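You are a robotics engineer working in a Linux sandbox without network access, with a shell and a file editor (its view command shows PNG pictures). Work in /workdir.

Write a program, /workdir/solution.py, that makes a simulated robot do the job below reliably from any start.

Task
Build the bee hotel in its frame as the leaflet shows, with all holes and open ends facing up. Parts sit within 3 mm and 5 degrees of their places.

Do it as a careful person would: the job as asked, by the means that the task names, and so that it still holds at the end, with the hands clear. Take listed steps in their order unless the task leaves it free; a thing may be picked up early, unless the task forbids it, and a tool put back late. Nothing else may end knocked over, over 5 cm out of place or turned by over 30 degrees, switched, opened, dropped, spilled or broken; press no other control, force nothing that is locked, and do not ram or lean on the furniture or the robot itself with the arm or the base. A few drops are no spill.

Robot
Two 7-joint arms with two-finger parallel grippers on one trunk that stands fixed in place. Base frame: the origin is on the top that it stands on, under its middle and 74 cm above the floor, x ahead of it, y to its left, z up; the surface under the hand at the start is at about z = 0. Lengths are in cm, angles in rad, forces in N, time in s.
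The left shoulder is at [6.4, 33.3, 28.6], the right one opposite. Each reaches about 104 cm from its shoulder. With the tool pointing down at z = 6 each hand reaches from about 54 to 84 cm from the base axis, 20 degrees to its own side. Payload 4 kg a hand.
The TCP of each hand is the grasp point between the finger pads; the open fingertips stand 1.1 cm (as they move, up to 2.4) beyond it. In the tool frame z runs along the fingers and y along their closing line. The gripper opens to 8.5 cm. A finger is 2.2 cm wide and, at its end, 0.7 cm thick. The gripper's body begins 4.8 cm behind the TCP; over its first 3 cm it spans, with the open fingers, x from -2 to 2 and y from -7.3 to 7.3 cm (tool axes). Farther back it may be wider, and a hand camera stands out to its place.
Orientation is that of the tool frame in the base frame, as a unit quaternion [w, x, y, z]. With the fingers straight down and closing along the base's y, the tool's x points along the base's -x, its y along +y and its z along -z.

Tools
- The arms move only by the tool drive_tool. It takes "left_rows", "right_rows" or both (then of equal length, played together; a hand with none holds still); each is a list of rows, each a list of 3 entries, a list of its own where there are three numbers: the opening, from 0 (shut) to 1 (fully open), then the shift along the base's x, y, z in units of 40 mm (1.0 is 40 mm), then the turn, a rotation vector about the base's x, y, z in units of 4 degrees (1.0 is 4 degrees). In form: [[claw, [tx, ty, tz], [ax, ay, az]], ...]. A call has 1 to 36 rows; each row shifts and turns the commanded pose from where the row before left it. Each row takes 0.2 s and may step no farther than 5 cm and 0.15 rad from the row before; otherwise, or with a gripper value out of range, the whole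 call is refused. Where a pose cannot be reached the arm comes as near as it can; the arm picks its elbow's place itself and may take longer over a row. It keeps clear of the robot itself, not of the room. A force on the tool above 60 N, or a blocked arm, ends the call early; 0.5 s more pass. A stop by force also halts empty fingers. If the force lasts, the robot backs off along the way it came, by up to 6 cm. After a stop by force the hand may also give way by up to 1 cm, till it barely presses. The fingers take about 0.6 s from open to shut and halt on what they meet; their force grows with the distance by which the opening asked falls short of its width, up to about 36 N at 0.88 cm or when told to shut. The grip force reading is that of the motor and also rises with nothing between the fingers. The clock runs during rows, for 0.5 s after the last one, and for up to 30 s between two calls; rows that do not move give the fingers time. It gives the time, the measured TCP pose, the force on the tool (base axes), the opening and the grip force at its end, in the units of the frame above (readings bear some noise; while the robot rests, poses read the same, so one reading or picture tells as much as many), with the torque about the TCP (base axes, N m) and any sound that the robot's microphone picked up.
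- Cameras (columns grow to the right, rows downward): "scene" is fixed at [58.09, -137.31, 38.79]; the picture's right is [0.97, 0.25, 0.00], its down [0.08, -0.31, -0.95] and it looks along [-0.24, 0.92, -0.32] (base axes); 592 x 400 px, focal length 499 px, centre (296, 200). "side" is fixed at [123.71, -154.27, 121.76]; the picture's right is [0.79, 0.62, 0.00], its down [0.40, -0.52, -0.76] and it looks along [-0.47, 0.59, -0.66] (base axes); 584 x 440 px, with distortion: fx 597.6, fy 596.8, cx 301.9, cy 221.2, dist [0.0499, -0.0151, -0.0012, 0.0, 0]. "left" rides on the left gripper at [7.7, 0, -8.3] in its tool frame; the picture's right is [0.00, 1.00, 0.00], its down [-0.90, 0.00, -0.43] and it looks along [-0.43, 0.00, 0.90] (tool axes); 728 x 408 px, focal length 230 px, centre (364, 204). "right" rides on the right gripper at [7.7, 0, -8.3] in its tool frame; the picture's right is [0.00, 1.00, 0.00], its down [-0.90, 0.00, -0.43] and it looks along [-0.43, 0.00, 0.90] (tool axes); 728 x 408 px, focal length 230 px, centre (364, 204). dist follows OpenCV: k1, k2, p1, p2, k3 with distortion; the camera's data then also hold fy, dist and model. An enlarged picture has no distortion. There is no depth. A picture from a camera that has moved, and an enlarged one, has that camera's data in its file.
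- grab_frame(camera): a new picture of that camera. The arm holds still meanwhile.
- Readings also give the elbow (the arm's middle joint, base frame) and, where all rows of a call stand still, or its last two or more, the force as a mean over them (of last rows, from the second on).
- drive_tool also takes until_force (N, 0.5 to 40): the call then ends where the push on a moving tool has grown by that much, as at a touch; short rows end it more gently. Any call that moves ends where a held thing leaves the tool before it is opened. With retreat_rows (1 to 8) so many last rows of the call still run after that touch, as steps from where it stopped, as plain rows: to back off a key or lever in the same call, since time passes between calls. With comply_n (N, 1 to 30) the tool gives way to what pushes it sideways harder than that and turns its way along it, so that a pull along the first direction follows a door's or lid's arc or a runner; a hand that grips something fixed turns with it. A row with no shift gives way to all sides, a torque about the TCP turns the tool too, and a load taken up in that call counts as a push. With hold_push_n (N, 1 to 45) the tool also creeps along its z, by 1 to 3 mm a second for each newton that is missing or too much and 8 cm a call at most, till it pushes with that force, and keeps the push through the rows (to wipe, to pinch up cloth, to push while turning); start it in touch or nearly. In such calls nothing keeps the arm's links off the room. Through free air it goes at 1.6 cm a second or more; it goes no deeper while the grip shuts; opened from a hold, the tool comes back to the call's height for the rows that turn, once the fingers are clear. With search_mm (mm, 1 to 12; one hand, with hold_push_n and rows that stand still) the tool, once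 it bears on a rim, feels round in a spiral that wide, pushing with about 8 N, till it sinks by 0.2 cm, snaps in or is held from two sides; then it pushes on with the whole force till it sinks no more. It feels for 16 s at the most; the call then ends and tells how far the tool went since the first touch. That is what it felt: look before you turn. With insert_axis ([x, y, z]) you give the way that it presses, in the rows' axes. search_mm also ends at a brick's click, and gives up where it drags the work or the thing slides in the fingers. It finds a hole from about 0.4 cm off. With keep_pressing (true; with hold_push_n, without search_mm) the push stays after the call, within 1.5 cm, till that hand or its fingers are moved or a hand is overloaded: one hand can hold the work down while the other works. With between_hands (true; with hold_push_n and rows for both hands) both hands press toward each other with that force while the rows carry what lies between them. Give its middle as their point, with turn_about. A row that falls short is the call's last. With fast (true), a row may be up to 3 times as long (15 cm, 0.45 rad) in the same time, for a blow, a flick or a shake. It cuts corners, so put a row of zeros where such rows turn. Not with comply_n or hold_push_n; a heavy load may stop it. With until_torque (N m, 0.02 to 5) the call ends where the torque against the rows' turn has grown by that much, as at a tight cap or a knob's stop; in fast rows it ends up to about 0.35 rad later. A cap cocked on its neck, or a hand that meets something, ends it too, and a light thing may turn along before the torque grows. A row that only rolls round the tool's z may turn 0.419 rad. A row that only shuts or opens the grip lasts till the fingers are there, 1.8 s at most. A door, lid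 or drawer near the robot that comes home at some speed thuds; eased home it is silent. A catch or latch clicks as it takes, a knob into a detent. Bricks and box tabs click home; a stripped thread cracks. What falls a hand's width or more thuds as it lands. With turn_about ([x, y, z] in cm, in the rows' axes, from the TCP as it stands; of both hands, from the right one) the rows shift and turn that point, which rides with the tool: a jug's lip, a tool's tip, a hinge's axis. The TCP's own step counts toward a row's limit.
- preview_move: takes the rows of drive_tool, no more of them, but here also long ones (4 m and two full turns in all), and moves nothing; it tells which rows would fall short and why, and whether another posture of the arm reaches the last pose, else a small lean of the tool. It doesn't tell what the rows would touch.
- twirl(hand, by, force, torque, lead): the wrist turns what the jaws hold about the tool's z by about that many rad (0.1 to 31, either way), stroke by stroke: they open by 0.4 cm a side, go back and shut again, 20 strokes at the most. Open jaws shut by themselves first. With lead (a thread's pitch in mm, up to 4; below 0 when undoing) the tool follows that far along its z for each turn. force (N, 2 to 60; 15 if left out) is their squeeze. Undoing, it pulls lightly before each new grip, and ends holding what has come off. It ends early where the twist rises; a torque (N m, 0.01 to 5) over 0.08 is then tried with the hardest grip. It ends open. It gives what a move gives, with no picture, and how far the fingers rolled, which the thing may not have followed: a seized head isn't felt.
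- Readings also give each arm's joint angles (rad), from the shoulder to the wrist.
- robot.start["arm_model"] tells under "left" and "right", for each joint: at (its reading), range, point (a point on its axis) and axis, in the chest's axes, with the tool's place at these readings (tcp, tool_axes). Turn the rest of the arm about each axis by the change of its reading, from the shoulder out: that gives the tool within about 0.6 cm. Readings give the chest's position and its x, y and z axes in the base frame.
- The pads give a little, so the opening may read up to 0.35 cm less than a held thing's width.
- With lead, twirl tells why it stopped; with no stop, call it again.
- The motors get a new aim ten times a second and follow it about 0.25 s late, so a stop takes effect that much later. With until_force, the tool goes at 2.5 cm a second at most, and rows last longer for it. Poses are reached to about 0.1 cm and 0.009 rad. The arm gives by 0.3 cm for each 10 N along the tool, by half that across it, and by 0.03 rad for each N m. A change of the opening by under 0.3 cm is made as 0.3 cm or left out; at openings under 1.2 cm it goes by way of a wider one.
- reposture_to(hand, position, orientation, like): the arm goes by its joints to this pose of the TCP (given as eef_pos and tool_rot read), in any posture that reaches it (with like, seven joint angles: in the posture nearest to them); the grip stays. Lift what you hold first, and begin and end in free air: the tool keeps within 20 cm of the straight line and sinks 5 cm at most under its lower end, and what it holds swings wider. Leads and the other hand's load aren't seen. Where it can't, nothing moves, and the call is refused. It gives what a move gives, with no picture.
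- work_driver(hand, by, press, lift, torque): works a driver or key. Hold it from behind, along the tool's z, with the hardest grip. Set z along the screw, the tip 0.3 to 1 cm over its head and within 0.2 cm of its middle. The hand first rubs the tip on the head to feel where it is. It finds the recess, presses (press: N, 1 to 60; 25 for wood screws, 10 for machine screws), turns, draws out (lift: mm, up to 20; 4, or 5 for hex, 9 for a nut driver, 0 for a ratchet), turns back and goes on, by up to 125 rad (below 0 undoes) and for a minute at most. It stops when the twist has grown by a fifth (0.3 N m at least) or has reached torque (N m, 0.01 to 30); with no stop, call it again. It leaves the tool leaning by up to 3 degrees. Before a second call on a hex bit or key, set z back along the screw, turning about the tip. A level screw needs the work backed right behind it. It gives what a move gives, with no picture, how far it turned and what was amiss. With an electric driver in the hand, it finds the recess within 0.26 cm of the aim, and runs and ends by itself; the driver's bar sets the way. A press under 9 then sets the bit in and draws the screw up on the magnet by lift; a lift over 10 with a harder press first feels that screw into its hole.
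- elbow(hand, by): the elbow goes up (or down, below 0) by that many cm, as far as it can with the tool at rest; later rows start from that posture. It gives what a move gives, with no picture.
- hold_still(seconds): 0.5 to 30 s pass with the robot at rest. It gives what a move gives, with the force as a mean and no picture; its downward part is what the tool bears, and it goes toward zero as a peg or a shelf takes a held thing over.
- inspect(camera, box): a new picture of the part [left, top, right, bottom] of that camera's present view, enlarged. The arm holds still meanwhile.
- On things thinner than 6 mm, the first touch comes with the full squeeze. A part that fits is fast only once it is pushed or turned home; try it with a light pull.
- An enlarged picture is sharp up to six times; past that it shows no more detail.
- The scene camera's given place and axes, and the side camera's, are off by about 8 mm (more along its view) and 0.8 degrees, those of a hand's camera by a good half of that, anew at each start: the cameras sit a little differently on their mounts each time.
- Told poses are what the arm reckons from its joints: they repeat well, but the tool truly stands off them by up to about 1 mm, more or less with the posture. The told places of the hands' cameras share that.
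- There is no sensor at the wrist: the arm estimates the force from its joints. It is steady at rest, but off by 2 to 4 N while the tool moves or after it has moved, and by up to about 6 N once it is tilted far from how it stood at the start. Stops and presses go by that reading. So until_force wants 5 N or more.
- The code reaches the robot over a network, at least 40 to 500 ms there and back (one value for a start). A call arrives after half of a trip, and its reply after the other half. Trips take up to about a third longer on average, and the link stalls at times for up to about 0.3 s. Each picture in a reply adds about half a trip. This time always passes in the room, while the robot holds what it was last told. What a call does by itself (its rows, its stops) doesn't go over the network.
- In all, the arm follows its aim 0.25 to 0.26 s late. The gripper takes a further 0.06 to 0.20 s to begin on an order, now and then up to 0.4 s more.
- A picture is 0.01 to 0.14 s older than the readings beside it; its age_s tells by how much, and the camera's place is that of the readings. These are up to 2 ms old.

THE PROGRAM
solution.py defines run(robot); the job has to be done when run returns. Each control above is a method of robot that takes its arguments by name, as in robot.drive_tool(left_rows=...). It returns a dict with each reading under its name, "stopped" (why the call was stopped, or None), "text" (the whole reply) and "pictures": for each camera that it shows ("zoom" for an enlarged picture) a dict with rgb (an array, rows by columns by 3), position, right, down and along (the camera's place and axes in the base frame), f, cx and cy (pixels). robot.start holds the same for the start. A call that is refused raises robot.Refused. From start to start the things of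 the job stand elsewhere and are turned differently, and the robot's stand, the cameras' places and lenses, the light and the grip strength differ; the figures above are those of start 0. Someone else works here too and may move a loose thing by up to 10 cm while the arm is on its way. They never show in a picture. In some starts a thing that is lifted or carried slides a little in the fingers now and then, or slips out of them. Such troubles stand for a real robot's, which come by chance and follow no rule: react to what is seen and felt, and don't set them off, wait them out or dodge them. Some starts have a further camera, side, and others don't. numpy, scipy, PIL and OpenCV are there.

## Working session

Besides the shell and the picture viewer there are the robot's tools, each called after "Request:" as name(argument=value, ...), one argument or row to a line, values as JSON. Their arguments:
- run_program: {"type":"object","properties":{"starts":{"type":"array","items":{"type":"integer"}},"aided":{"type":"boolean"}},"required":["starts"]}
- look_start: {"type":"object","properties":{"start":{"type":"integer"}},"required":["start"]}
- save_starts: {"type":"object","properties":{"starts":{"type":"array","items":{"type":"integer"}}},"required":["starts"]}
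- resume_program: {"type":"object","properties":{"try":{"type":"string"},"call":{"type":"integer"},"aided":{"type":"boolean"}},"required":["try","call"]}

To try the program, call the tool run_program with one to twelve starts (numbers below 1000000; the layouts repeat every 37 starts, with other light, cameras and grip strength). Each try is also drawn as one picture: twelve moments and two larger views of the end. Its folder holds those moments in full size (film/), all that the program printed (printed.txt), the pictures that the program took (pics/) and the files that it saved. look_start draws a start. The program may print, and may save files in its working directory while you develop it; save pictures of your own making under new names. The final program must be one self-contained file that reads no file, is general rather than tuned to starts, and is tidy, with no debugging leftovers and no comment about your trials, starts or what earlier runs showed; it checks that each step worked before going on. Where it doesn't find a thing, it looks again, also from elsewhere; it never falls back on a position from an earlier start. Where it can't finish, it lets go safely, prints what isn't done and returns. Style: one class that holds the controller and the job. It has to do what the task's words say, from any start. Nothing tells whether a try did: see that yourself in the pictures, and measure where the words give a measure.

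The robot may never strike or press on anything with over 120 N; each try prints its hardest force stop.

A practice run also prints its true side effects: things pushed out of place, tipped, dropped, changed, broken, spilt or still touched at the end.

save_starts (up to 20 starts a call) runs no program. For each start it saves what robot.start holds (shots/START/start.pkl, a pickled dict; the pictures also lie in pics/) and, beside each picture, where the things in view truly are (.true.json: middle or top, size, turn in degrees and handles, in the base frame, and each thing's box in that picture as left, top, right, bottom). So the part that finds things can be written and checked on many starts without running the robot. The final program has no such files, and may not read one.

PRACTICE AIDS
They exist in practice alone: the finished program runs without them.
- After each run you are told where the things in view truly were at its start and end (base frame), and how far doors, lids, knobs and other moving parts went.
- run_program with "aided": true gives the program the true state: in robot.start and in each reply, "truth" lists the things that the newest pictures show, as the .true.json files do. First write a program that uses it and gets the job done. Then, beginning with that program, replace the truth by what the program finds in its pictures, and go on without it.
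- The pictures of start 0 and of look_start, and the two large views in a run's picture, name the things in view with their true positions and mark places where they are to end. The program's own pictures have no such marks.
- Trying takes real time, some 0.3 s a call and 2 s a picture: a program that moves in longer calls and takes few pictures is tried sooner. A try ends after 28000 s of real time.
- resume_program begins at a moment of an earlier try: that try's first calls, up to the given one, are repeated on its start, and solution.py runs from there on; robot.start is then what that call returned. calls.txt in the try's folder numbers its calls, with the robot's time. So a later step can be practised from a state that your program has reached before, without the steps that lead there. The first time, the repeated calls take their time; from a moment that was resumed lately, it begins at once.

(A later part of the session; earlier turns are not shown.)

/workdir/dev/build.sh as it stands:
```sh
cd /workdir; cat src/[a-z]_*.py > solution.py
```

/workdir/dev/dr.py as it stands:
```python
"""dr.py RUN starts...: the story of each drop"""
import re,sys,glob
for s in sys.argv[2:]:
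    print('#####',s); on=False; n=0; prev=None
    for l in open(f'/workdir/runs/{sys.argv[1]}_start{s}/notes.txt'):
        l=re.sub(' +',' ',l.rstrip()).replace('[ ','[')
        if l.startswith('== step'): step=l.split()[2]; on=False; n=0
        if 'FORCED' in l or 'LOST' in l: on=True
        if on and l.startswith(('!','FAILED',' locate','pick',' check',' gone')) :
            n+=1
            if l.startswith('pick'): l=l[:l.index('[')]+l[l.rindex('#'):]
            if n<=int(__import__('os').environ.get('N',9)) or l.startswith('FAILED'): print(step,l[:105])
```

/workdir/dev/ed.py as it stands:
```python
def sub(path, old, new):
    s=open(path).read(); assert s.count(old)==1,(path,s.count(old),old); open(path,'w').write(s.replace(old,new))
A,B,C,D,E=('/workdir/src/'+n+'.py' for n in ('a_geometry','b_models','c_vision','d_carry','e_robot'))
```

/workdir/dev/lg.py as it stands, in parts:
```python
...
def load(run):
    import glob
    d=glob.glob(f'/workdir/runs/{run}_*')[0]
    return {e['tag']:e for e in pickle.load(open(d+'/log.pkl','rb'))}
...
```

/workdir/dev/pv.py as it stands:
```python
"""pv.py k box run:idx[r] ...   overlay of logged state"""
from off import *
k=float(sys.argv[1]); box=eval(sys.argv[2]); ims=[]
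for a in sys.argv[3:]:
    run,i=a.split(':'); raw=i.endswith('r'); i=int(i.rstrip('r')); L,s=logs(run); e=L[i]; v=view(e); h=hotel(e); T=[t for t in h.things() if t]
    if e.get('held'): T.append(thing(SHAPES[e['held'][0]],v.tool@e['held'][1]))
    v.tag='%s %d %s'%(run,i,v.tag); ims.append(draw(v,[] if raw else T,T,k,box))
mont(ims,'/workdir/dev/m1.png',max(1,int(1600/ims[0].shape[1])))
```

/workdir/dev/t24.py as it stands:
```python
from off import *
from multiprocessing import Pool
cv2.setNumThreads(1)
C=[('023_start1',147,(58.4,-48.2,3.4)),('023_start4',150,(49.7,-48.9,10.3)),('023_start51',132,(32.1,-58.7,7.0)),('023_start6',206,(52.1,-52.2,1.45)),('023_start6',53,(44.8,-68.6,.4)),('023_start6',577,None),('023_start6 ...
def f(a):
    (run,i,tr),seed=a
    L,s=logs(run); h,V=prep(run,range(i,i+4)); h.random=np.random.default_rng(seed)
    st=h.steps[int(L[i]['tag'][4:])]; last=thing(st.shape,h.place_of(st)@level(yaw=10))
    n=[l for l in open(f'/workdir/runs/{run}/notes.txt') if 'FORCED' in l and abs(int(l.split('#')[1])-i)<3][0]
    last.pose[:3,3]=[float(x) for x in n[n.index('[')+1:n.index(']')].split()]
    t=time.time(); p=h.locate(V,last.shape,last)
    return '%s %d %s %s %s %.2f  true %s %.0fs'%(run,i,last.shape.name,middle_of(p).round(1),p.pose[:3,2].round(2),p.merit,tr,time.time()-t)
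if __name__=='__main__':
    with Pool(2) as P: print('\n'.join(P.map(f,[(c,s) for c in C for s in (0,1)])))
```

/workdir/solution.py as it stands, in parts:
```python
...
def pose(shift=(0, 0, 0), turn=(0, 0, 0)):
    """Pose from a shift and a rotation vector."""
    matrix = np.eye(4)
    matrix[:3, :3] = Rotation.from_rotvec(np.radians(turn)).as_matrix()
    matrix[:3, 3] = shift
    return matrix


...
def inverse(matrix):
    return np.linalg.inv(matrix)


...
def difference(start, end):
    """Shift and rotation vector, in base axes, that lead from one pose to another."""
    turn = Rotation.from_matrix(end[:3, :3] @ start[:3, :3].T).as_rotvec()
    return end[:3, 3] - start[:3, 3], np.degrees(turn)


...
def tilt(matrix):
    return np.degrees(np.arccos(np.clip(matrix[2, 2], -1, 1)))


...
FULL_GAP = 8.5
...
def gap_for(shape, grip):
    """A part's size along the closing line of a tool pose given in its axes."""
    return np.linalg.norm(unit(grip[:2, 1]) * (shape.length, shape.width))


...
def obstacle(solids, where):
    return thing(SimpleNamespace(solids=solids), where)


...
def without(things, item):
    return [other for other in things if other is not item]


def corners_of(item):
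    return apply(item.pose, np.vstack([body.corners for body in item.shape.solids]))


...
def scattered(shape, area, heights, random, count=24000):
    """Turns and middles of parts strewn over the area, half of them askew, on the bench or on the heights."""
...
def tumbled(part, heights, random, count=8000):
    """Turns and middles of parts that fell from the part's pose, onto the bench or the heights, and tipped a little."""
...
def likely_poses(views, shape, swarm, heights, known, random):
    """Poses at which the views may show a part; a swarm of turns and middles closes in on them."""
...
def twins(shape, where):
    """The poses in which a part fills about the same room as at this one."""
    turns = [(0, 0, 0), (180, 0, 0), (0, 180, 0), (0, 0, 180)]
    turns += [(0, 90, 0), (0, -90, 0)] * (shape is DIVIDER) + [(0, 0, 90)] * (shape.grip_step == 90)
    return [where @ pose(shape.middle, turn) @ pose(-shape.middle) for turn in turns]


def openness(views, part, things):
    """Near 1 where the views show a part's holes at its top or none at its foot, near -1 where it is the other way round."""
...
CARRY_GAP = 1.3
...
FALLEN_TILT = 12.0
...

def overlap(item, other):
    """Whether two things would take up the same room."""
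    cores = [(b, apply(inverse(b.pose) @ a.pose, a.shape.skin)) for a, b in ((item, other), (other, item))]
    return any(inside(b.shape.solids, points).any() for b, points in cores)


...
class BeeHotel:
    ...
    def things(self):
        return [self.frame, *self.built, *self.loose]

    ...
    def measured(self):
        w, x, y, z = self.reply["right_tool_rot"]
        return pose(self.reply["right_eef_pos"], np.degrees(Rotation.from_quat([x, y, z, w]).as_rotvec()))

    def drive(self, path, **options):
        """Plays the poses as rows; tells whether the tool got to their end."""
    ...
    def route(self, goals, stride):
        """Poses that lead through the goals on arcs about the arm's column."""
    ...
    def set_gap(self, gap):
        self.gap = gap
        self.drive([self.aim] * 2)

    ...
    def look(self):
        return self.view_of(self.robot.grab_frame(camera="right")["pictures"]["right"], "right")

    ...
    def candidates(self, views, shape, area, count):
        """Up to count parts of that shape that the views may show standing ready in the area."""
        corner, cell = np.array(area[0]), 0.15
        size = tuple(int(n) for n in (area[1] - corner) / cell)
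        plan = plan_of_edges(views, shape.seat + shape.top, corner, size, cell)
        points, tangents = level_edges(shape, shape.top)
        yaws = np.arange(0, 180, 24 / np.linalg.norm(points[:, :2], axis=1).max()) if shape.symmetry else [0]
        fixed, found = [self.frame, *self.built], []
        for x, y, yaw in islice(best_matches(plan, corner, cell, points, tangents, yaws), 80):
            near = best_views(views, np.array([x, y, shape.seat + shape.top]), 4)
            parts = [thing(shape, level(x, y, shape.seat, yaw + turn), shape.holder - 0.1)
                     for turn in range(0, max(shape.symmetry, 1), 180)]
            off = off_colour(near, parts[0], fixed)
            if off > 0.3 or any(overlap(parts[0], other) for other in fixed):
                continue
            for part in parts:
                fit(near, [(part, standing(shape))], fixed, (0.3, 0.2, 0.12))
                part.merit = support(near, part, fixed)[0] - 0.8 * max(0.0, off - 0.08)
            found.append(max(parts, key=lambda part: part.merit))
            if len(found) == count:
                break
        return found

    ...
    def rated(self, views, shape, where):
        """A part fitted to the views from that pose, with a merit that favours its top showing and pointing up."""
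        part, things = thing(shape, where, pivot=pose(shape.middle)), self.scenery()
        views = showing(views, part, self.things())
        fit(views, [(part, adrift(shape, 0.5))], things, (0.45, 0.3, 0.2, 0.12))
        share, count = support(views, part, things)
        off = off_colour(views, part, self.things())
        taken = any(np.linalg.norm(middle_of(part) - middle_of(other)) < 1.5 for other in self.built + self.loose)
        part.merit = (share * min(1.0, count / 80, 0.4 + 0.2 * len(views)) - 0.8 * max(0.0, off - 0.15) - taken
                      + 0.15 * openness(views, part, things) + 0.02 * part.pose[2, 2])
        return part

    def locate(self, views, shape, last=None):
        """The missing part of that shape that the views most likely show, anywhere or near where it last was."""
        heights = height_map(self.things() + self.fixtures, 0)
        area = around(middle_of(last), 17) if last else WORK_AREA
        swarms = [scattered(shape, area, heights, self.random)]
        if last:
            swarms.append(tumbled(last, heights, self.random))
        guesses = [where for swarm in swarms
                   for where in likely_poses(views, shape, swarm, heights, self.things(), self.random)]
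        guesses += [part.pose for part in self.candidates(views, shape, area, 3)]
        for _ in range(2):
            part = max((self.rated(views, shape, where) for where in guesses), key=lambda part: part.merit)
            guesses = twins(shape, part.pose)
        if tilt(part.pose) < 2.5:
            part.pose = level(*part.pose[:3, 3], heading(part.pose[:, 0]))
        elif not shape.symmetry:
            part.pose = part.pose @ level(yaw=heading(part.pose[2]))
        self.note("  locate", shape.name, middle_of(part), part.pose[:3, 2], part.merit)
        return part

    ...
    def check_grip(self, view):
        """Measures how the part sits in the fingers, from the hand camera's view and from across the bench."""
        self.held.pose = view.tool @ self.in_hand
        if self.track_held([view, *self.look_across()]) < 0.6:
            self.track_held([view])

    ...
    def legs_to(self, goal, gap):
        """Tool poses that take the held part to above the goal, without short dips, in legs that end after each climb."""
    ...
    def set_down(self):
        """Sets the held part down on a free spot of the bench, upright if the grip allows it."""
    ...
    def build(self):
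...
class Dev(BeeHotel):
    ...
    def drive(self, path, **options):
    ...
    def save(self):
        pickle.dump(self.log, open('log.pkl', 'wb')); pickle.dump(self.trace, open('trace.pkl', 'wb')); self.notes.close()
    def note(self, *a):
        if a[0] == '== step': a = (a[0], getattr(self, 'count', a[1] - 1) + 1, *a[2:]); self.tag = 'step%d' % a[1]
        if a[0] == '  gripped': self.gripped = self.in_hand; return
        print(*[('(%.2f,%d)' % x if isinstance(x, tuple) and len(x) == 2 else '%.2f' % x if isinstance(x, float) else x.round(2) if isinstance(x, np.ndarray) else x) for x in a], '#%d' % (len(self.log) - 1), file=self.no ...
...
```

```bash
cd /workdir/dev; cat > e5.py <<'E'
from ed import *
sub(E,'''        swarms = [scattered(shape, area, heights, self.random)]
        if last:
            swarms.append(tumbled(last, heights, self.random))
        guesses = [where for swarm in swarms
                   for where in likely_poses(views, shape, swarm, heights, self.things(), self.random)]
        guesses += [part.pose for part in self.candidates(views, shape, area, 3)]
        for _ in range(2):
            part = max((self.rated(views, shape, where) for where in guesses), key=lambda part: part.merit)
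            guesses = twins(shape, part.pose)
''','''        found = [self.rated(views, shape, part.pose) for part in self.candidates(views, shape, area, 3)]
        for attempt in range(6 if last else 2):
            if last and attempt % 2 == 0:
                swarm = tumbled(last, heights, self.random)
            else:
                swarm = scattered(shape, area, heights, self.random)
            guesses = likely_poses(views, shape, swarm, heights, self.things(), self.random)
            found += [self.rated(views, shape, where) for where in guesses]
            found += [self.rated(views, shape, where) for where in twins(shape, best_of(found).pose)]
            part = best_of(found)
            if attempt and part.merit > 0.75:
                break
''')
sub(E,'''        part.merit = (share * min(1.0, count / 80, 0.4 + 0.2 * len(views)) - 0.8 * max(0.0, off - 0.15) - taken
                      + 0.15 * openness(views, part, things) + 0.02 * part.pose[2, 2])
''','''        sunk = max(0.0, -0.3 - corners_of(part)[:, 2].min())
        part.merit = (share * min(1.0, count / 80, 0.4 + 0.2 * len(views)) - 0.8 * max(0.0, off - 0.15) - taken - sunk
                      + 0.15 * openness(views, part, things) + 0.02 * part.pose[2, 2])
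''')
sub(E,'found.append(max(parts, key=lambda part: part.merit))','found.append(best_of(parts))')
sub(E,'''def overlap(item, other):''','''def best_of(parts):
    return max(parts, key=lambda part: part.merit)


def overlap(item, other):''')
E
python e5.py; cat > drop.py <<'E'

class Drop(Dev):
    dropped = []
    def survey(self):
        super().survey()
        if KEEP: self.steps = [s for k, s in enumerate(self.steps) if k in KEEP]
    def missing(self, shape):
        return max(0, super().missing(shape))
    def carry(self, goal):
        k = int(self.tag[4:])
        if self.dropped.count(k) < DROPS.get(k, 0):
            self.dropped.append(k); rng = np.random.default_rng(int(abs(self.frame.pose[0, 3]) * 1e6) + k + 100 * len(self.dropped))
            path = self.route([p for leg in self.legs_to(goal, CARRY_GAP) for p in leg], 1.5)
            cum = np.cumsum([0] + [np.linalg.norm((a - b)[:3, 3]) for a, b in zip(path, path[1:])])
            i = int(np.clip(np.searchsorted(cum, rng.uniform(2, cum[-1])), 2, len(path) - 1))
            self.drive(path[:i - 1], until_force=15)
            rows = []; g = (gap_for(self.held.shape, inverse(self.in_hand)) + 0.5) / FULL_GAP
            for p in path[i - 1:i + 1]:
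                s, t = difference(self.aim, p); rows.append([g, (s / 4).tolist(), (t / 4).tolist()]); self.aim = p
            self.reply = self.robot.drive_tool(right_rows=rows, until_force=15); self.aim = self.measured()
            self.note('! FORCED DROP', self.held.shape.name, (path[i] @ self.in_hand)[:3, 3])
            self.set_gap(0.0); self.check_grip(self.look())
        return super().carry(goal)
    def carry_out(self, step):
        self.count = getattr(self, 'count', -1) + 1; self.tag = 'step%d' % self.count
        try: super().carry_out(step)
        except RuntimeError as e:
            self.note('FAILED', repr(e)); print('skip', self.count, e)
            if self.held: self.set_down()
            self.steps = without(self.steps, step)
            for p in [p for p in self.loose if p.shape is step.shape and tilt(p.pose) > FALLEN_TILT][:1]:
                self.loose = without(self.loose, p); self.fixtures.append(obstacle(p.shape.solids, p.pose))
def run(robot):
    h = Drop(robot)
    try: h.build()
    finally: h.save()
E
sh build.sh; OMP_NUM_THREADS=1 OPENBLAS_NUM_THREADS=1 python t24.py | cut -c1-110;  cat drop.py >> ../solution.py; echo "DROPS = {0:2,1:2,2:2,3:2}; KEEP = (0,1,17,18)" >> ../solution.py
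```

```text
023_start1 147 cane plate [ 57.2 -48.1   3.7] [ 0.96 -0.05 -0.27] 0.89  true (58.4, -48.2, 3.4) 17s
023_start1 147 cane plate [ 57.2 -48.1   3.7] [ 0.96 -0.05 -0.27] 0.89  true (58.4, -48.2, 3.4) 15s
023_start4 150 cane plate [ 49.7 -48.9   9.1] [0. 0. 1.] 0.95  true (49.7, -48.9, 10.3) 16s
023_start4 150 cane plate [ 49.7 -48.9   9.1] [0. 0. 1.] 0.95  true (49.7, -48.9, 10.3) 22s
023_start51 132 cane plate [ 32.  -58.8   5.9] [-0.    0.49  0.87] 0.83  true (32.1, -58.7, 7.0) 20s
023_start51 132 cane plate [ 32.  -58.8   5.9] [-0.    0.49  0.87] 0.83  true (32.1, -58.7, 7.0) 22s
023_start6 206 cane plate [ 52.1 -52.2   1.5] [ 0.23 -0.    0.97] 0.78  true (52.1, -52.2, 1.45) 21s
023_start6 206 cane plate [ 52.1 -52.2   1.5] [ 0.23 -0.    0.97] 0.77  true (52.1, -52.2, 1.45) 26s
023_start6 53 divider [ 44.3 -70.1   1.1] [-0.02  1.    0.01] 0.90  true (44.8, -68.6, 0.4) 17s
023_start6 53 divider [ 44.3 -70.1   1.1] [-0.02  1.    0.  ] 0.90  true (44.8, -68.6, 0.4) 17s
023_start6 577 log [ 13.1 -59.5   2.8] [-1.    0.01 -0.02] 0.90  true None 19s
023_start6 577 log [ 13.1 -59.5   2.8] [-1.    0.01 -0.02] 0.91  true None 19s
023_start6 237 thick cane [ 35.1 -50.3   9.3] [ 0.01 -0.94  0.34] 1.02  true (35.1, -50.3, 9.25) 28s
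023_start6 237 thick cane [ 35.1 -50.3   9.2] [ 0.01 -0.94  0.34] 1.02  true (35.1, -50.3, 9.25) 28s
```

Request:
run_program(
  starts=[1,4,6,9,44,46],
  aided=true,
)

```text
start 1: the program ran to its end; ended at 689 s after 293 calls; force stops 0; side effects: none; picture: runs/025_start1/film.png
truly, at the start (base frame, cm): grooved shelf board middle [41.5, -79.0, 3.6], turned 90.0 degrees; plain shelf board middle [36.5, -79.0, 3.6], turned 90.0 degrees; divider board middle [46.5, -83.7, 3.6], turned 90.0 degrees; drilled block middle [22.4, -41.8, 3.7], turned -54.0 degrees; roof board middle [31.5, -79.0, 5.0], turned 90.0 degrees; divider board middle [46.5, -74.3, 3.6], turned 90.0 degrees; drilled block middle [42.9, -17.5, 3.7], turned -143.0 degrees; roof board middle [26.5, -79.0, 5.0], turned 90.0 degrees; lacewing block middle [18.8, -24.5, 3.7], turned -101.0 degrees; cane plate middle [56.0, -72.7, 1.7], turned 91.0 degrees; thick bamboo cane middle [13.9, -42.9, 4.5], turned -22.0 degrees; thin bamboo cane middle [29.0, -29.5, 4.5], turned 90.0 degrees; thin bamboo cane middle [35.0, -23.7, 4.5], turned 90.0 degrees; thick bamboo cane middle [60.6, -15.6, 4.5], turned 109.0 degrees; thick bamboo cane middle [52.9, -19.4, 4.5], turned -109.0 degrees; thin bamboo cane middle [29.0, -17.9, 4.5], turned 90.0 degrees
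truly, at the end (base frame, cm): grooved shelf board middle [31.1, -61.5, 0.5], turned 138.0 degrees; plain shelf board middle [41.9, -69.3, 2.5], turned 97.0 degrees; divider board middle [46.5, -83.7, 3.6], turned 90.0 degrees; drilled block middle [22.4, -41.8, 3.7], turned -54.0 degrees; roof board middle [33.0, -55.2, 5.6], turned 125.0 degrees; divider board middle [46.8, -74.3, 3.6], turned 90.0 degrees; drilled block middle [42.9, -17.5, 3.7], turned -143.0 degrees; roof board middle [33.0, -42.5, 5.6], turned -125.0 degrees; lacewing block middle [18.8, -24.5, 3.7], turned -101.0 degrees; cane plate middle [56.0, -72.7, 1.7], turned 91.0 degrees; thick bamboo cane middle [13.9, -42.9, 4.5], turned -22.0 degrees; thin bamboo cane middle [29.0, -29.5, 4.5], turned 90.0 degrees; thin bamboo cane middle [35.0, -23.7, 4.5], turned 90.0 degrees; thick bamboo cane middle [60.6, -15.6, 4.5], turned 109.0 degrees; thick bamboo cane middle [52.9, -19.4, 4.5], turned -109.0 degrees; thin bamboo cane middle [29.0, -17.9, 4.5], turned 90.0 degrees
the grooved shelf slipped out of the fingers; looking for it
skip 0 the grooved shelf can't be gripped as it lies
the plain shelf slipped out of the fingers; looking for it
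skip 1 the plain shelf can't be gripped as it lies
The bee hotel is built.

start 4: the program ran to its end; ended at 495 s after 228 calls; force stops 0; side effects: none; picture: runs/025_start4/film.png
truly, at the start (base frame, cm): grooved shelf board middle [41.5, -79.0, 3.6], turned 90.0 degrees; plain shelf board middle [36.5, -79.0, 3.6], turned 90.0 degrees; divider board middle [46.5, -83.7, 3.6], turned 90.0 degrees; drilled block middle [42.8, -23.6, 3.7], turned -2.0 degrees; roof board middle [31.5, -79.0, 5.0], turned 90.0 degrees; divider board middle [46.5, -74.3, 3.6], turned 90.0 degrees; drilled block middle [41.4, -15.5, 3.7], turned -138.0 degrees; roof board middle [26.5, -79.0, 5.0], turned 90.0 degrees; lacewing block middle [20.2, -12.5, 3.7], turned 171.0 degrees; cane plate middle [56.6, -74.2, 1.7], turned 91.0 degrees; thick bamboo cane middle [52.7, -21.8, 4.5], turned 62.0 degrees; thin bamboo cane middle [29.0, -29.5, 4.5], turned 90.0 degrees; thin bamboo cane middle [35.0, -23.7, 4.5], turned 90.0 degrees; thick bamboo cane middle [13.8, -33.1, 4.5], turned -112.0 degrees; thick bamboo cane middle [54.6, -33.4, 4.5], turned 99.0 degrees; thin bamboo cane middle [29.0, -17.9, 4.5], turned 90.0 degrees
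truly, at the end (base frame, cm): grooved shelf board middle [46.5, -48.9, 4.2], turned 90.0 degrees; plain shelf board middle [40.1, -69.9, 2.6], turned 90.0 degrees; divider board middle [46.5, -83.7, 3.6], turned 90.0 degrees; drilled block middle [42.8, -23.6, 3.7], turned -2.0 degrees; roof board middle [33.1, -55.2, 5.6], turned 124.0 degrees; divider board middle [46.5, -74.3, 3.6], turned 90.0 degrees; drilled block middle [41.4, -15.5, 3.7], turned -138.0 degrees; roof board middle [33.1, -42.4, 5.6], turned -125.0 degrees; lacewing block middle [20.2, -12.5, 3.7], turned 171.0 degrees; cane plate middle [56.6, -74.2, 1.7], turned 91.0 degrees; thick bamboo cane middle [52.7, -21.8, 4.5], turned 62.0 degrees; thin bamboo cane middle [29.0, -29.5, 4.5], turned 90.0 degrees; thin bamboo cane middle [35.0, -23.7, 4.5], turned 90.0 degrees; thick bamboo cane middle [13.8, -33.1, 4.5], turned -112.0 degrees; thick bamboo cane middle [54.6, -33.4, 4.5], turned 99.0 degrees; thin bamboo cane middle [29.0, -17.9, 4.5], turned 90.0 degrees
the plain shelf slipped out of the fingers; looking for it
the plain shelf slipped out of the fingers; looking for it
skip 1 the plain shelf can't be gripped as it lies
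the roof board slipped out of the fingers; looking for it
the roof board slipped out of the fingers; looking for it
The bee hotel is built.

start 6: the program ran to its end; ended at 4359 s after 2350 calls; force stops 11, the hardest at 70 N; side effects: none; picture: runs/025_start6/film.png
truly, at the start (base frame, cm): grooved shelf board middle [36.5, -84.0, 3.6], turned 90.0 degrees; plain shelf board middle [31.5, -84.0, 3.6], turned 90.0 degrees; divider board middle [41.5, -88.7, 3.6], turned 90.0 degrees; drilled block middle [17.6, -33.2, 3.7], turned 79.0 degrees; roof board middle [26.5, -84.0, 5.0], turned 90.0 degrees; divider board middle [41.5, -79.3, 3.6], turned 90.0 degrees; drilled block middle [34.6, -6.6, 3.7], turned -67.0 degrees; roof board middle [21.5, -84.0, 5.0], turned 90.0 degrees; lacewing block middle [11.6, -21.1, 3.7], turned -120.0 degrees; cane plate middle [51.5, -77.6, 1.7], turned 99.0 degrees; thick bamboo cane middle [15.4, -42.4, 4.5], turned -160.0 degrees; thin bamboo cane middle [24.0, -34.5, 4.5], turned 90.0 degrees; thin bamboo cane middle [30.0, -28.7, 4.5], turned 90.0 degrees; thick bamboo cane middle [34.0, -34.0, 4.5], turned -135.0 degrees; thick bamboo cane middle [40.0, -25.8, 4.5], turned -64.0 degrees; thin bamboo cane middle [24.0, -22.9, 4.5], turned 90.0 degrees
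truly, at the end (base frame, cm): grooved shelf board middle [41.4, -54.0, 4.2], turned 89.0 degrees; plain shelf board middle [33.2, -54.6, 3.5], turned 51.0 degrees; divider board middle [41.5, -88.7, 3.6], turned 90.0 degrees; drilled block middle [17.6, -33.2, 3.7], turned 79.0 degrees; roof board middle [36.2, -69.5, 3.4], turned 89.0 degrees; divider board middle [41.5, -79.3, 3.6], turned 90.0 degrees; drilled block middle [34.6, -6.6, 3.7], turned -67.0 degrees; roof board middle [32.6, -40.0, 3.7], turned -176.0 degrees; lacewing block middle [11.6, -21.1, 3.7], turned -120.0 degrees; cane plate middle [51.5, -77.6, 1.7], turned 99.0 degrees; thick bamboo cane middle [15.4, -42.4, 4.5], turned -160.0 degrees; thin bamboo cane middle [24.0, -34.5, 4.5], turned 90.0 degrees; thin bamboo cane middle [30.0, -28.7, 4.5], turned 90.0 degrees; thick bamboo cane middle [37.8, -28.6, 1.2], turned 17.0 degrees; thick bamboo cane middle [40.0, -25.8, 4.5], turned -64.0 degrees; thin bamboo cane middle [24.0, -22.9, 4.5], turned 90.0 degrees
the grooved shelf slipped out of the fingers; looking for it
the plain shelf slipped out of the fingers; looking for it
skip 1 the plain shelf can't be gripped as it lies
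the roof board slipped out of the fingers; looking for it
the roof board slipped out of the fingers; looking for it
skip 2 the roof board could not be set in its place
the roof board slipped out of the fingers; looking for it
the roof board slipped out of the fingers; looking for it
skip 3 the roof board can't be gripped as it lies
The bee hotel is built.

start 9: the program ran to its end; ended at 729 s after 266 calls; force stops 0; side effects: none; picture: runs/025_start9/film.png
truly, at the start (base frame, cm): grooved shelf board middle [31.5, -79.0, 3.6], turned 90.0 degrees; plain shelf board middle [26.5, -79.0, 3.6], turned 90.0 degrees; divider board middle [36.5, -83.7, 3.6], turned 90.0 degrees; drilled block middle [42.4, -13.7, 3.7], turned 28.0 degrees; roof board middle [21.5, -79.0, 5.0], turned 90.0 degrees; divider board middle [36.5, -74.3, 3.6], turned 90.0 degrees; drilled block middle [47.9, -38.2, 3.7], turned 114.0 degrees; roof board middle [16.5, -79.0, 5.0], turned 90.0 degrees; lacewing block middle [35.3, -30.5, 3.7], turned 0.0 degrees; cane plate middle [45.6, -82.5, 1.7], turned 80.0 degrees; thick bamboo cane middle [13.6, -26.5, 4.5], turned -70.0 degrees; thin bamboo cane middle [19.0, -29.5, 4.5], turned 90.0 degrees; thin bamboo cane middle [25.0, -23.7, 4.5], turned 90.0 degrees; thick bamboo cane middle [30.8, -20.1, 4.5], turned -66.0 degrees; thick bamboo cane middle [34.7, -4.9, 4.5], turned 13.0 degrees; thin bamboo cane middle [19.0, -17.9, 4.5], turned 90.0 degrees
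truly, at the end (base frame, cm): grooved shelf board middle [38.1, -66.6, 0.8], turned 0.0 degrees; plain shelf board middle [27.8, -48.9, 4.2], turned 90.0 degrees; divider board middle [36.5, -83.7, 3.6], turned 90.0 degrees; drilled block middle [42.4, -13.7, 3.7], turned 28.0 degrees; roof board middle [23.0, -55.2, 5.6], turned 125.0 degrees; divider board middle [36.5, -74.3, 3.6], turned 90.0 degrees; drilled block middle [47.9, -38.2, 3.7], turned 114.0 degrees; roof board middle [23.0, -42.4, 5.6], turned -125.0 degrees; lacewing block middle [35.3, -30.5, 3.7], turned 0.0 degrees; cane plate middle [45.6, -82.5, 1.7], turned 80.0 degrees; thick bamboo cane middle [13.6, -26.5, 4.5], turned -70.0 degrees; thin bamboo cane middle [19.0, -29.5, 4.5], turned 90.0 degrees; thin bamboo cane middle [25.0, -23.7, 4.5], turned 90.0 degrees; thick bamboo cane middle [30.8, -20.1, 4.5], turned -66.0 degrees; thick bamboo cane middle [34.7, -4.9, 4.5], turned 13.0 degrees; thin bamboo cane middle [19.0, -17.9, 4.5], turned 90.0 degrees
the grooved shelf slipped out of the fingers; looking for it
the grooved shelf slipped out of the fingers; looking for it
skip 0 the grooved shelf can't be gripped as it lies
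the roof board slipped out of the fingers; looking for it
the roof board slipped out of the fingers; looking for it
The bee hotel is built.

start 44: the program ran to its end; ended at 680 s after 220 calls; force stops 0; side effects: none; picture: runs/025_start44/film.png
truly, at the start (base frame, cm): grooved shelf board middle [41.5, -79.0, 3.6], turned 90.0 degrees; plain shelf board middle [36.5, -79.0, 3.6], turned 90.0 degrees; divider board middle [46.5, -83.7, 3.6], turned 90.0 degrees; drilled block middle [58.1, -39.4, 3.7], turned 52.0 degrees; roof board middle [31.5, -79.0, 5.0], turned 90.0 degrees; divider board middle [46.5, -74.3, 3.6], turned 90.0 degrees; drilled block middle [19.5, -24.1, 3.7], turned -31.0 degrees; roof board middle [26.5, -79.0, 5.0], turned 90.0 degrees; lacewing block middle [41.2, -20.6, 3.7], turned -102.0 degrees; cane plate middle [55.6, -82.6, 1.7], turned 96.0 degrees; thick bamboo cane middle [35.0, -7.9, 4.5], turned -16.0 degrees; thin bamboo cane middle [29.0, -29.5, 4.5], turned 90.0 degrees; thin bamboo cane middle [35.0, -23.7, 4.5], turned 90.0 degrees; thick bamboo cane middle [43.9, -9.2, 4.5], turned 57.0 degrees; thick bamboo cane middle [12.5, -28.6, 4.5], turned -166.0 degrees; thin bamboo cane middle [29.0, -17.9, 4.5], turned 90.0 degrees
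truly, at the end (base frame, cm): grooved shelf board middle [39.5, -68.0, 3.5], turned 88.0 degrees; plain shelf board middle [43.3, -49.0, 7.7], turned 87.0 degrees; divider board middle [46.5, -83.7, 3.6], turned 90.0 degrees; drilled block middle [58.1, -39.4, 3.7], turned 52.0 degrees; roof board middle [32.9, -55.5, 5.6], turned 125.0 degrees; divider board middle [46.5, -74.3, 3.6], turned 90.0 degrees; drilled block middle [19.5, -24.1, 3.7], turned -31.0 degrees; roof board middle [32.9, -42.6, 5.6], turned -125.0 degrees; lacewing block middle [41.2, -20.6, 3.7], turned -102.0 degrees; cane plate middle [55.6, -82.6, 1.7], turned 96.0 degrees; thick bamboo cane middle [35.0, -7.9, 4.5], turned -16.0 degrees; thin bamboo cane middle [29.0, -29.5, 4.5], turned 90.0 degrees; thin bamboo cane middle [35.0, -23.7, 4.5], turned 90.0 degrees; thick bamboo cane middle [43.9, -9.2, 4.5], turned 57.0 degrees; thick bamboo cane middle [12.5, -28.6, 4.5], turned -166.0 degrees; thin bamboo cane middle [29.0, -17.9, 4.5], turned 90.0 degrees
the grooved shelf slipped out of the fingers; looking for it
the grooved shelf slipped out of the fingers; looking for it
skip 0 the grooved shelf can't be gripped as it lies
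the plain shelf slipped out of the fingers; looking for it
skip 1 the plain shelf can't be gripped as it lies
the roof board slipped out of the fingers; looking for it
the roof board slipped out of the fingers; looking for it
The bee hotel is built.

start 46: the program ran to its end; ended at 3892 s after 2632 calls; force stops 51, the hardest at 72 N; side effects: none; picture: runs/025_start46/film.png
truly, at the start (base frame, cm): grooved shelf board middle [31.5, -79.0, 3.6], turned 90.0 degrees; plain shelf board middle [26.5, -79.0, 3.6], turned 90.0 degrees; divider board middle [36.5, -83.7, 3.6], turned 90.0 degrees; drilled block middle [42.4, -13.7, 3.7], turned 28.0 degrees; roof board middle [21.5, -79.0, 5.0], turned 90.0 degrees; divider board middle [36.5, -74.3, 3.6], turned 90.0 degrees; drilled block middle [47.9, -38.2, 3.7], turned 115.0 degrees; roof board middle [16.5, -79.0, 5.0], turned 90.0 degrees; lacewing block middle [35.4, -30.5, 3.7], turned 0.0 degrees; cane plate middle [45.6, -82.5, 1.7], turned 80.0 degrees; thick bamboo cane middle [13.6, -26.5, 4.5], turned -70.0 degrees; thin bamboo cane middle [19.0, -29.5, 4.5], turned 90.0 degrees; thin bamboo cane middle [25.0, -23.7, 4.5], turned 90.0 degrees; thick bamboo cane middle [30.8, -20.1, 4.5], turned -66.0 degrees; thick bamboo cane middle [34.7, -4.8, 4.5], turned 13.0 degrees; thin bamboo cane middle [19.0, -17.9, 4.5], turned 90.0 degrees
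truly, at the end (base frame, cm): grooved shelf board middle [36.4, -48.9, 4.2], turned 89.0 degrees; plain shelf board middle [28.2, -49.7, 3.5], turned 51.0 degrees; divider board middle [36.5, -83.7, 3.6], turned 90.0 degrees; drilled block middle [42.4, -13.7, 3.7], turned 28.0 degrees; roof board middle [23.1, -42.3, 5.6], turned -126.0 degrees; divider board middle [36.5, -74.3, 3.6], turned 90.0 degrees; drilled block middle [47.9, -38.2, 3.7], turned 115.0 degrees; roof board middle [16.5, -79.0, 5.0], turned 90.0 degrees; lacewing block middle [35.4, -30.5, 3.7], turned 0.0 degrees; cane plate middle [45.6, -82.5, 1.7], turned 80.0 degrees; thick bamboo cane middle [13.6, -26.5, 4.5], turned -70.0 degrees; thin bamboo cane middle [19.0, -29.5, 4.5], turned 90.0 degrees; thin bamboo cane middle [25.0, -23.7, 4.5], turned 90.0 degrees; thick bamboo cane middle [30.8, -20.1, 4.5], turned -66.0 degrees; thick bamboo cane middle [34.7, -4.8, 4.5], turned 13.0 degrees; thin bamboo cane middle [19.0, -17.9, 4.5], turned 90.0 degrees
the grooved shelf slipped out of the fingers; looking for it
the grooved shelf slipped out of the fingers; looking for it
the plain shelf slipped out of the fingers; looking for it
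skip 1 the plain shelf can't be gripped as it lies
skip 2 the roof board could not be set in its place
The bee hotel is built.
```

```bash
cd /workdir/dev; sh build.sh; N=8 python dr.py 025 1 4 6 9 44 46 | sed 's/ board//' | cut -c1-95
```

```text
##### 1
0 ! FORCED DROP grooved shelf [41.59 -68.99 3.95] #14
0  locate grooved shelf [41.57 -69.69 3.67] [0.05 -0. 1. ] 0.93 #18
0 pick grooved shelf 2.23 #18
0 ! FORCED DROP grooved shelf [41.44 -58.79 8.45] #20
0 ! set down [27. -60. 0.] [0. 0. 1.] [35. -51.77 4.72 201.81 -8.07 20.74] #62
0 ! down 0.00 [-0. -0.04 -0.13 -0.16 -0.3 -0.24] #66
0 pick grooved shelf 2.39 #66
0  gone grooved shelf [-0.16 -0.11 -0.15] (0.07,129) #67
0 FAILED RuntimeError("the grooved shelf can't be gripped as it lies") #71
1 ! FORCED DROP plain shelf [36.57 -68.09 8.45] #73
1  locate plain shelf [41.92 -69.28 2.61] [-0.99 -0.1 0.07] 0.89 #77
1 FAILED RuntimeError("the plain shelf can't be gripped as it lies") #77
2 ! FORCED DROP roof [31.51 -65.86 2.23] #79
2  check [-0.02 0.03 0.03 -0.17 0.13 0.17] (0.90,163) #90
3 ! FORCED DROP roof [26.51 -66.97 2.23] #92
3  check [0.07 -0.08 0.02 -0.13 0.1 -0.47] (0.96,184) #105
##### 4
0 ! FORCED DROP grooved shelf [41.5 -72.11 1.9 ] #14
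0  check [-0.04 -0.05 -0.02 0.02 0.02 0.02] (0.99,131) #31
1 ! FORCED DROP plain shelf [36.48 -71.09 5.39] #33
1  locate plain shelf [36.44 -71.94 3.69] [0. 0. 1.] 0.96 #37
1 pick plain shelf 6.42 #37
1 ! FORCED DROP plain shelf [36.43 -69.06 6.41] #39
1  locate plain shelf [40.05 -69.94 2.69] [-1. 0. 0.] 0.91 #43
1 FAILED RuntimeError("the plain shelf can't be gripped as it lies") #43
2 ! FORCED DROP roof [31.44 -61.02 5.4 ] #45
2  locate roof [31.48 -62.58 4.49] [0. 0. 1.] 0.88 #49
2 pick roof 2.17 #49
2 ! FORCED DROP roof [33. -61. 5.4] #51
2  locate roof [32.26 -62.74 4.47] [0. 0. 1.] 0.91 #55
2 pick roof 2.16 #55
2  check [0.08 0.01 0. -0.06 -0.17 -0.32] (0.91,125) #66
3 ! FORCED DROP roof [26.49 -73.09 1.9 ] #68
3  check [0.06 0.01 0.03 -0. 0.05 0.32] (0.94,78) #79
##### 6
0 ! FORCED DROP grooved shelf [36.5 -69.99 8.45] #14
0  locate grooved shelf [36.68 -71.96 6.88] [0.05 -0.4 0.92] 0.83 #18
0 ! rescue grooved shelf 1.68 [36.54 -70.76 4.14] [50.53 -52.33 11.15 322.5 6.17 12.45] #18
0 ! set down [45. -36. 0.] [0. 0. 1.] [39.92 -4.88 7.31 154.8 3.68 9.99] #22
0 ! down 0.56 [0.02 -0. 0.04 0.18 -0.06 -0.05] #26
0 pick grooved shelf 2.64 #26
0 ! FORCED DROP grooved shelf [52. -48. 1.25] #28
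0  check [-0.02 -0.06 0. -0.14 -0.07 0. ] (0.90,144) #41
1 ! FORCED DROP plain shelf [32. -61. 8.47] #43
1 ! carry stopped stopped in row 7 (right hand): the force on the tool changed by as much as wa
1 ! carry stopped stopped in row 5 (right hand): the force on the tool changed by as much as wa
1 ! carry stopped stopped in row 5 (right hand): the force on the tool changed by as much as wa
1 ! carry stopped stopped in row 6 (right hand): the force on the tool changed by as much as wa
1 ! carry stopped stopped in row 5 (right hand): the force on the tool changed by as much as wa
1  locate plain shelf [30.33 -57.35 4.37] [-0.67 0.74 0.01] 0.71 #59
1 FAILED RuntimeError("the plain shelf can't be gripped as it lies") #59
2 ! FORCED DROP roof [28. -63. 7.9] #61
2  locate roof [33.22 -68.82 4.14] [1. 0.02 0. ] 0.76 #65
2 pick roof 5.32 #65
2 ! FORCED DROP roof [23. -66. 9.36] #67
2  locate roof [23.51 -66.47 4.45] [0. 0. 1.] 0.77 #71
2 pick roof 3.29 #71
2 ! unwind [-2.32 0.09 -1.47 2.05 0.09 1.08 1.31] #71
2 ! set down [43. -37. 0.] [0. 0. 1.] [37.98 -5.7 5.56 200.26 -15.98 39.72] #115
2 FAILED RuntimeError('the roof could not be set in its place') #651
3 ! FORCED DROP roof [30. -42. 5.49] #653
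3  locate roof [32.39 -39.14 4.48] [0. -0. 1.] 0.78 #657
3 pick roof 2.13 #657
3 ! FORCED DROP roof [32. -40. 8.96] #659
3 ! unwind [-0.87 0.75 -1.33 1.54 0.74 1.42 0.81] #662
3  locate roof [32.61 -39.97 3.82] [0.04 -0.61 0.79] 0.79 #663
3 FAILED RuntimeError("the roof can't be gripped as it lies") #663
##### 9
0 ! FORCED DROP grooved shelf [31.47 -69.1 3.95] #14
0  locate grooved shelf [31.64 -70.12 3.61] [0.09 -0. 1. ] 0.89 #18
0 pick grooved shelf 2.34 #18
0 ! FORCED DROP grooved shelf [36. -51. 8.45] #20
0  locate grooved shelf [36.35 -50.07 7.3 ] [-0.07 0.38 0.92] 0.93 #24
0 ! rescue grooved shelf 1.72 [36.55 -51.22 4.54] [33.78 -27.12 11.36 117.17 -18.19 -13.64] #24
0 ! set down [38. -65. 0.] [0. 0. 1.] [45.29 -44.91 7.35 44.91 -0.21 -0.23] #28
0 ! down 0.57 [0.09 0.01 -0.03 0.28 0.34 0.13] #32
0 FAILED RuntimeError("the grooved shelf can't be gripped as it lies") #37
1 ! FORCED DROP plain shelf [26.45 -60.08 8.4 ] #39
1  check [-0. -0.01 0.02 0. -0. 0.16] (0.99,151) #60
2 ! FORCED DROP roof [21.46 -62.05 5.38] #62
2  locate roof [21.09 -60.79 4.45] [0. 0. 1.] 0.93 #66
2 pick roof 2.60 #66
2 ! unwind [-2.33 0.33 -1.8 2.17 0.36 1.08 0.89] #66
2 ! FORCED DROP roof [21.08 -60.81 5.38] #68
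2  locate roof [20.95 -60.78 4.47] [0. 0. 1.] 0.90 #72
2 pick roof 2.32 #72
2  check [-0.03 0.04 -0.02 0.3 -0.15 0.33] (0.94,125) #83
3 ! FORCED DROP roof [16.48 -74.02 1.9 ] #85
3  check [0.01 0.02 0.06 0.12 0.03 -0.09] (0.97,118) #98
##### 44
0 ! FORCED DROP grooved shelf [41.55 -67.01 8.45] #14
0  locate grooved shelf [41.78 -68.43 4.09] [0.11 -0.05 0.99] 0.92 #18
0 pick grooved shelf 2.23 #18
0 ! FORCED DROP grooved shelf [41.48 -65.41 8.45] #20
0  locate grooved shelf [39.5 -67.95 3.63] [-0.84 0.02 0.54] 0.90 #24
0 FAILED RuntimeError("the grooved shelf can't be gripped as it lies") #24
1 ! FORCED DROP plain shelf [43. -49. 8.4] #39
1  locate plain shelf [43.22 -48.98 7.84] [-1. 0.04 0. ] 0.87 #43
1 FAILED RuntimeError("the plain shelf can't be gripped as it lies") #43
2 ! FORCED DROP roof [31.53 -62.97 5.36] #45
2  locate roof [31.01 -60.74 4.54] [0. -0. 1.] 0.84 #49
2 pick roof 1.78 #49
2 ! FORCED DROP roof [33. -59. 5.36] #51
2  locate roof [29.74 -57.23 4.52] [0. -0. 1.] 0.89 #55
2 pick roof 2.47 #55
2  check [0.09 -0.05 0.04 -0.06 -0.06 -0.01] (0.96,115) #66
3 ! FORCED DROP roof [21. -53. 2.4] #68
3  check [0.04 -0.06 0.01 -0.18 0.12 -0.16] (1.00,122) #81
##### 46
0 ! FORCED DROP grooved shelf [31.6 -69.03 3.95] #14
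0  locate grooved shelf [31.72 -69.92 3.64] [0.07 -0. 1. ] 0.89 #18
0 pick grooved shelf 2.23 #18
0 ! FORCED DROP grooved shelf [31.52 -70.04 8.45] #20
0  locate grooved shelf [31.77 -70.14 3.62] [0.1 -0. 0.99] 0.93 #24
0 pick grooved shelf 2.14 #24
0  check [0.07 -0.03 -0.05 0.16 0.02 -0.08] (0.87,164) #55
1 ! FORCED DROP plain shelf [27.85 -49.01 8.43] #57
1  locate plain shelf [25.01 -50.38 4.84] [0.97 -0.25 0. ] 0.94 #61
1 FAILED RuntimeError("the plain shelf can't be gripped as it lies") #61
2 ! FORCED DROP roof [21.59 -66.02 2.72] #63
2 ! short [0.26 -0.29 1.14] [-0.4 -0.52 -0.09] [-0.76 0.24 0.2 2.18 -0.07 0.8 0.05] #73
2 ! short [0.38 -0.45 1.15] [-1.89 -1.19 0.38] [-0.78 0.4 0.19 2.23 -0.12 0.62 0.1 ] #89
2 ! short [0.32 -0.43 1.09] [-1.77 -1.37 -0.3 ] [-0.79 0.4 0.18 2.23 -0.13 0.61 0.1 ] #89
2 ! short [0.42 -0.52 1.07] [-1.76 -1.38 -0.04] [-0.77 0.4 0.19 2.23 -0.12 0.61 0.09] #89
2 ! short [0.38 -0.46 1.04] [-1.76 -1.12 -0.13] [-0.78 0.4 0.19 2.23 -0.13 0.61 0.1 ] #89
2 ! short [0.28 -0.52 1.43] [0.34 -0.43 0.21] [-0.79 0.39 0.19 2.26 -0.14 0.59 0.11] #93
2 ! short [0.29 -0.43 1.37] [-0.74 -0.23 -0.17] [-0.78 0.39 0.19 2.26 -0.14 0.58 0.11] #93
2 FAILED RuntimeError('the roof could not be set in its place') #763
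3 ! FORCED DROP roof [29. -64. 1.2] #765
3  check [0.03 -0.05 0.02 -0.05 0.03 0.08] (0.91,118) #778
```

```bash
cd /workdir/dev; python - <<'E'
import pickle,collections,numpy as np
np.set_printoptions(precision=2,suppress=True,linewidth=200)
for r in ('025_start6','025_start46'):
    T=pickle.load(open(f'/workdir/runs/{r}/trace.pkl','rb'))
    c=collections.Counter((t[0],str(t[2]),t[10][t[10].find(':'):][:60]) for t in T if t[10] and 'as much as was asked' not in t[10]); print(r,*c.items(),sep='\n  ')
    i=next((i for i,t in enumerate(T) if t[10] and 'as much as was asked' not in t[10] and 'left the tool' not in t[10]),None)
    if i:
        for t in T[i-3:i+2]: print(t[0],t[1],t[2] or '',t[4],'err',t[5],'F',t[7],(t[10] or '')[:110])
E
sed -n '/#28/,/#37/p' ../runs/025_start9/notes.txt | sed 's/  */ /g' | cut -c1-130 | head -22; python pv.py 1 None 025_start9:31 025_start9:32 025_start9:33 025_start9:34r
```

```text
025_start6
  (('step2', "{'until_force': 20}", ': the force on the tool passed its limit at 63 N (the readin'), 2)
  (('step2', "{'until_force': 20}", ': the force on the tool passed its limit at 65 N (the readin'), 2)
  (('step2', "{'until_force': 12}", ': the force on the tool passed its limit at 62 N (the readin'), 1)
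  (('step2', "{'until_force': 20}", ': the force on the tool passed its limit at 64 N (the readin'), 1)
  (('step2', "{'until_force': 20}", ': the force on the tool passed its limit at 69 N (the readin'), 1)
  (('step2', "{'until_force': 12}", ': the force on the tool passed its limit at 64 N (the readin'), 1)
  (('step2', "{'until_force': 20}", ': the force on the tool passed its limit at 70 N (the readin'), 1)
  (('step2', "{'until_force': 20}", ': the force on the tool passed its limit at 66 N (the readin'), 1)
  (('step2', "{'until_force': 20}", ': the force on the tool passed its limit at 67 N (the readin'), 1)
step2 2 {'until_force': 20} [28.35, -61.05, 12.05] err [ 0.26 -0.58  1.51] F [-0.8, -4.1, 31.8] 
step2 2 {'until_force': 20} [28.35, -61.04, 12.03] err [ 0.06 -0.17  0.48] F [-0.8, -4.5, 41.2] 
step2 2 {'until_force': 20} [28.38, -61.02, 12.01] err [ 0.16 -0.32  0.93] F [-0.3, -5.8, 53.0] 
step2 2 {'until_force': 20} [28.39, -61.09, 12.09] err [ 0.25 -0.55  1.47] F [0.2, -0.1, 4.4] stopped in row 2 (right hand): the force on the tool passed its limit at 63 N (the readings are from after the
step2 2 {'until_force': 20} [28.36, -61.06, 12.05] err [ 0.07 -0.19  0.5 ] F [0.5, -0.3, 14.9] 
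025_start46
  (('step2', "{'until_force': 20}", ': the force on the tool passed its limit at 65 N (the readin'), 2)
  (('step2', "{'until_force': 20}", ': the force on the tool passed its limit at 62 N (the readin'), 5)
  (('step2', "{'until_force': 20}", ': the force on the tool passed its limit at 70 N (the readin'), 7)
  (('step2', "{'until_force': 20}", ': the force on the tool passed its limit at 67 N (the readin'), 7)
  (('step2', "{'until_force': 20}", ': the force on the tool passed its limit at 69 N (the readin'), 6)
  (('step2', "{'until_force': 20}", ': the force on the tool passed its limit at 68 N (the readin'), 8)
  (('step2', "{'until_force': 20}", ': the force on the tool passed its limit at 64 N (the readin'), 2)
  (('step2', "{'until_force': 12}", ': the force on the tool passed its limit at 63 N (the readin'), 2)
  (('step2', "{'until_force': 20}", ': the force on the tool passed its limit at 60 N (the readin'), 1)
  (('step2', "{'until_force': 12}", ': the force on the tool passed its limit at 62 N (the readin'), 3)
  (('step2', "{'until_force': 20}", ': the force on the tool passed its limit at 71 N (the readin'), 2)
  (('step2', "{'until_force': 20}", ': the force on the tool passed its limit at 72 N (the readin'), 2)
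  (('step2', "{'until_force': 8}", ': the force on the tool passed its limit at 62 N (the readin'), 1)
  (('step2', "{'until_force': 12}", ': the force on the tool passed its limit at 64 N (the readin'), 1)
  (('step2', "{'until_force': 20}", ': the force on the tool passed its limit at 66 N (the readin'), 1)
  (('step2', "{'until_force': 20}", ': the force on the tool passed its limit at 61 N (the readin'), 1)
step2 2 {'until_force': 20} [23.49, -56.02, 9.29] err [ 0.38 -0.45  1.15] F [1.3, -0.2, 27.1] 
step2 2 {'until_force': 20} [23.46, -56.0, 9.25] err [ 0.16 -0.21  0.56] F [1.1, -0.7, 41.5] 
step2 2 {'until_force': 20} [23.45, -56.0, 9.23] err [ 0.32 -0.43  1.09] F [2.0, -1.6, 54.0] 
step2 2 {'until_force': 20} [23.54, -56.01, 9.23] err [ 0.24 -0.22  0.54] F [0.9, -1.2, 5.1] stopped in row 2 (right hand): the force on the tool passed its limit at 65 N (the readings are from after the
step2 2 {'until_force': 20} [23.5, -56.06, 9.24] err [ 0.2  -0.27  0.55] F [2.0, -1.4, 15.5] 
 across (0.96,953) #28
 in hand [ 0.07 0.01 -0.09 -0.32 -0.34 -0.02] (0.96,99) (0.93,247) #28
! set down [ 38. -65. 0.] [0. 0. 1.] [ 45.29 -44.91 7.35 44.91 -0.21 -0.23] #28
 across (0.95,514) #30
 in hand [ 0.05 0.05 -0.08 -0.69 -0.18 0.16] (0.97,99) (0.79,234) #30
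 across (0.91,392) #32
 in hand [ 0.04 0.01 0.01 -0.62 0.44 0.08] (0.96,191) (0.89,224) #32
! down 0.57 [ 0.09 0.01 -0.03 0.28 0.34 0.13] #32
pick grooved shelf 2.18 [ 38.09 -64.99 0. ] [ 45.32 -44.91 5.44 224.93 -0. 0. ] #32
 gone grooved shelf [-0.08 0.4 0.1 ] (0.21,260) #33
 locate grooved shelf [ 38.1 -66.78 0.81] [ 0.01 -0.99 0.12] 0.84 #37
```

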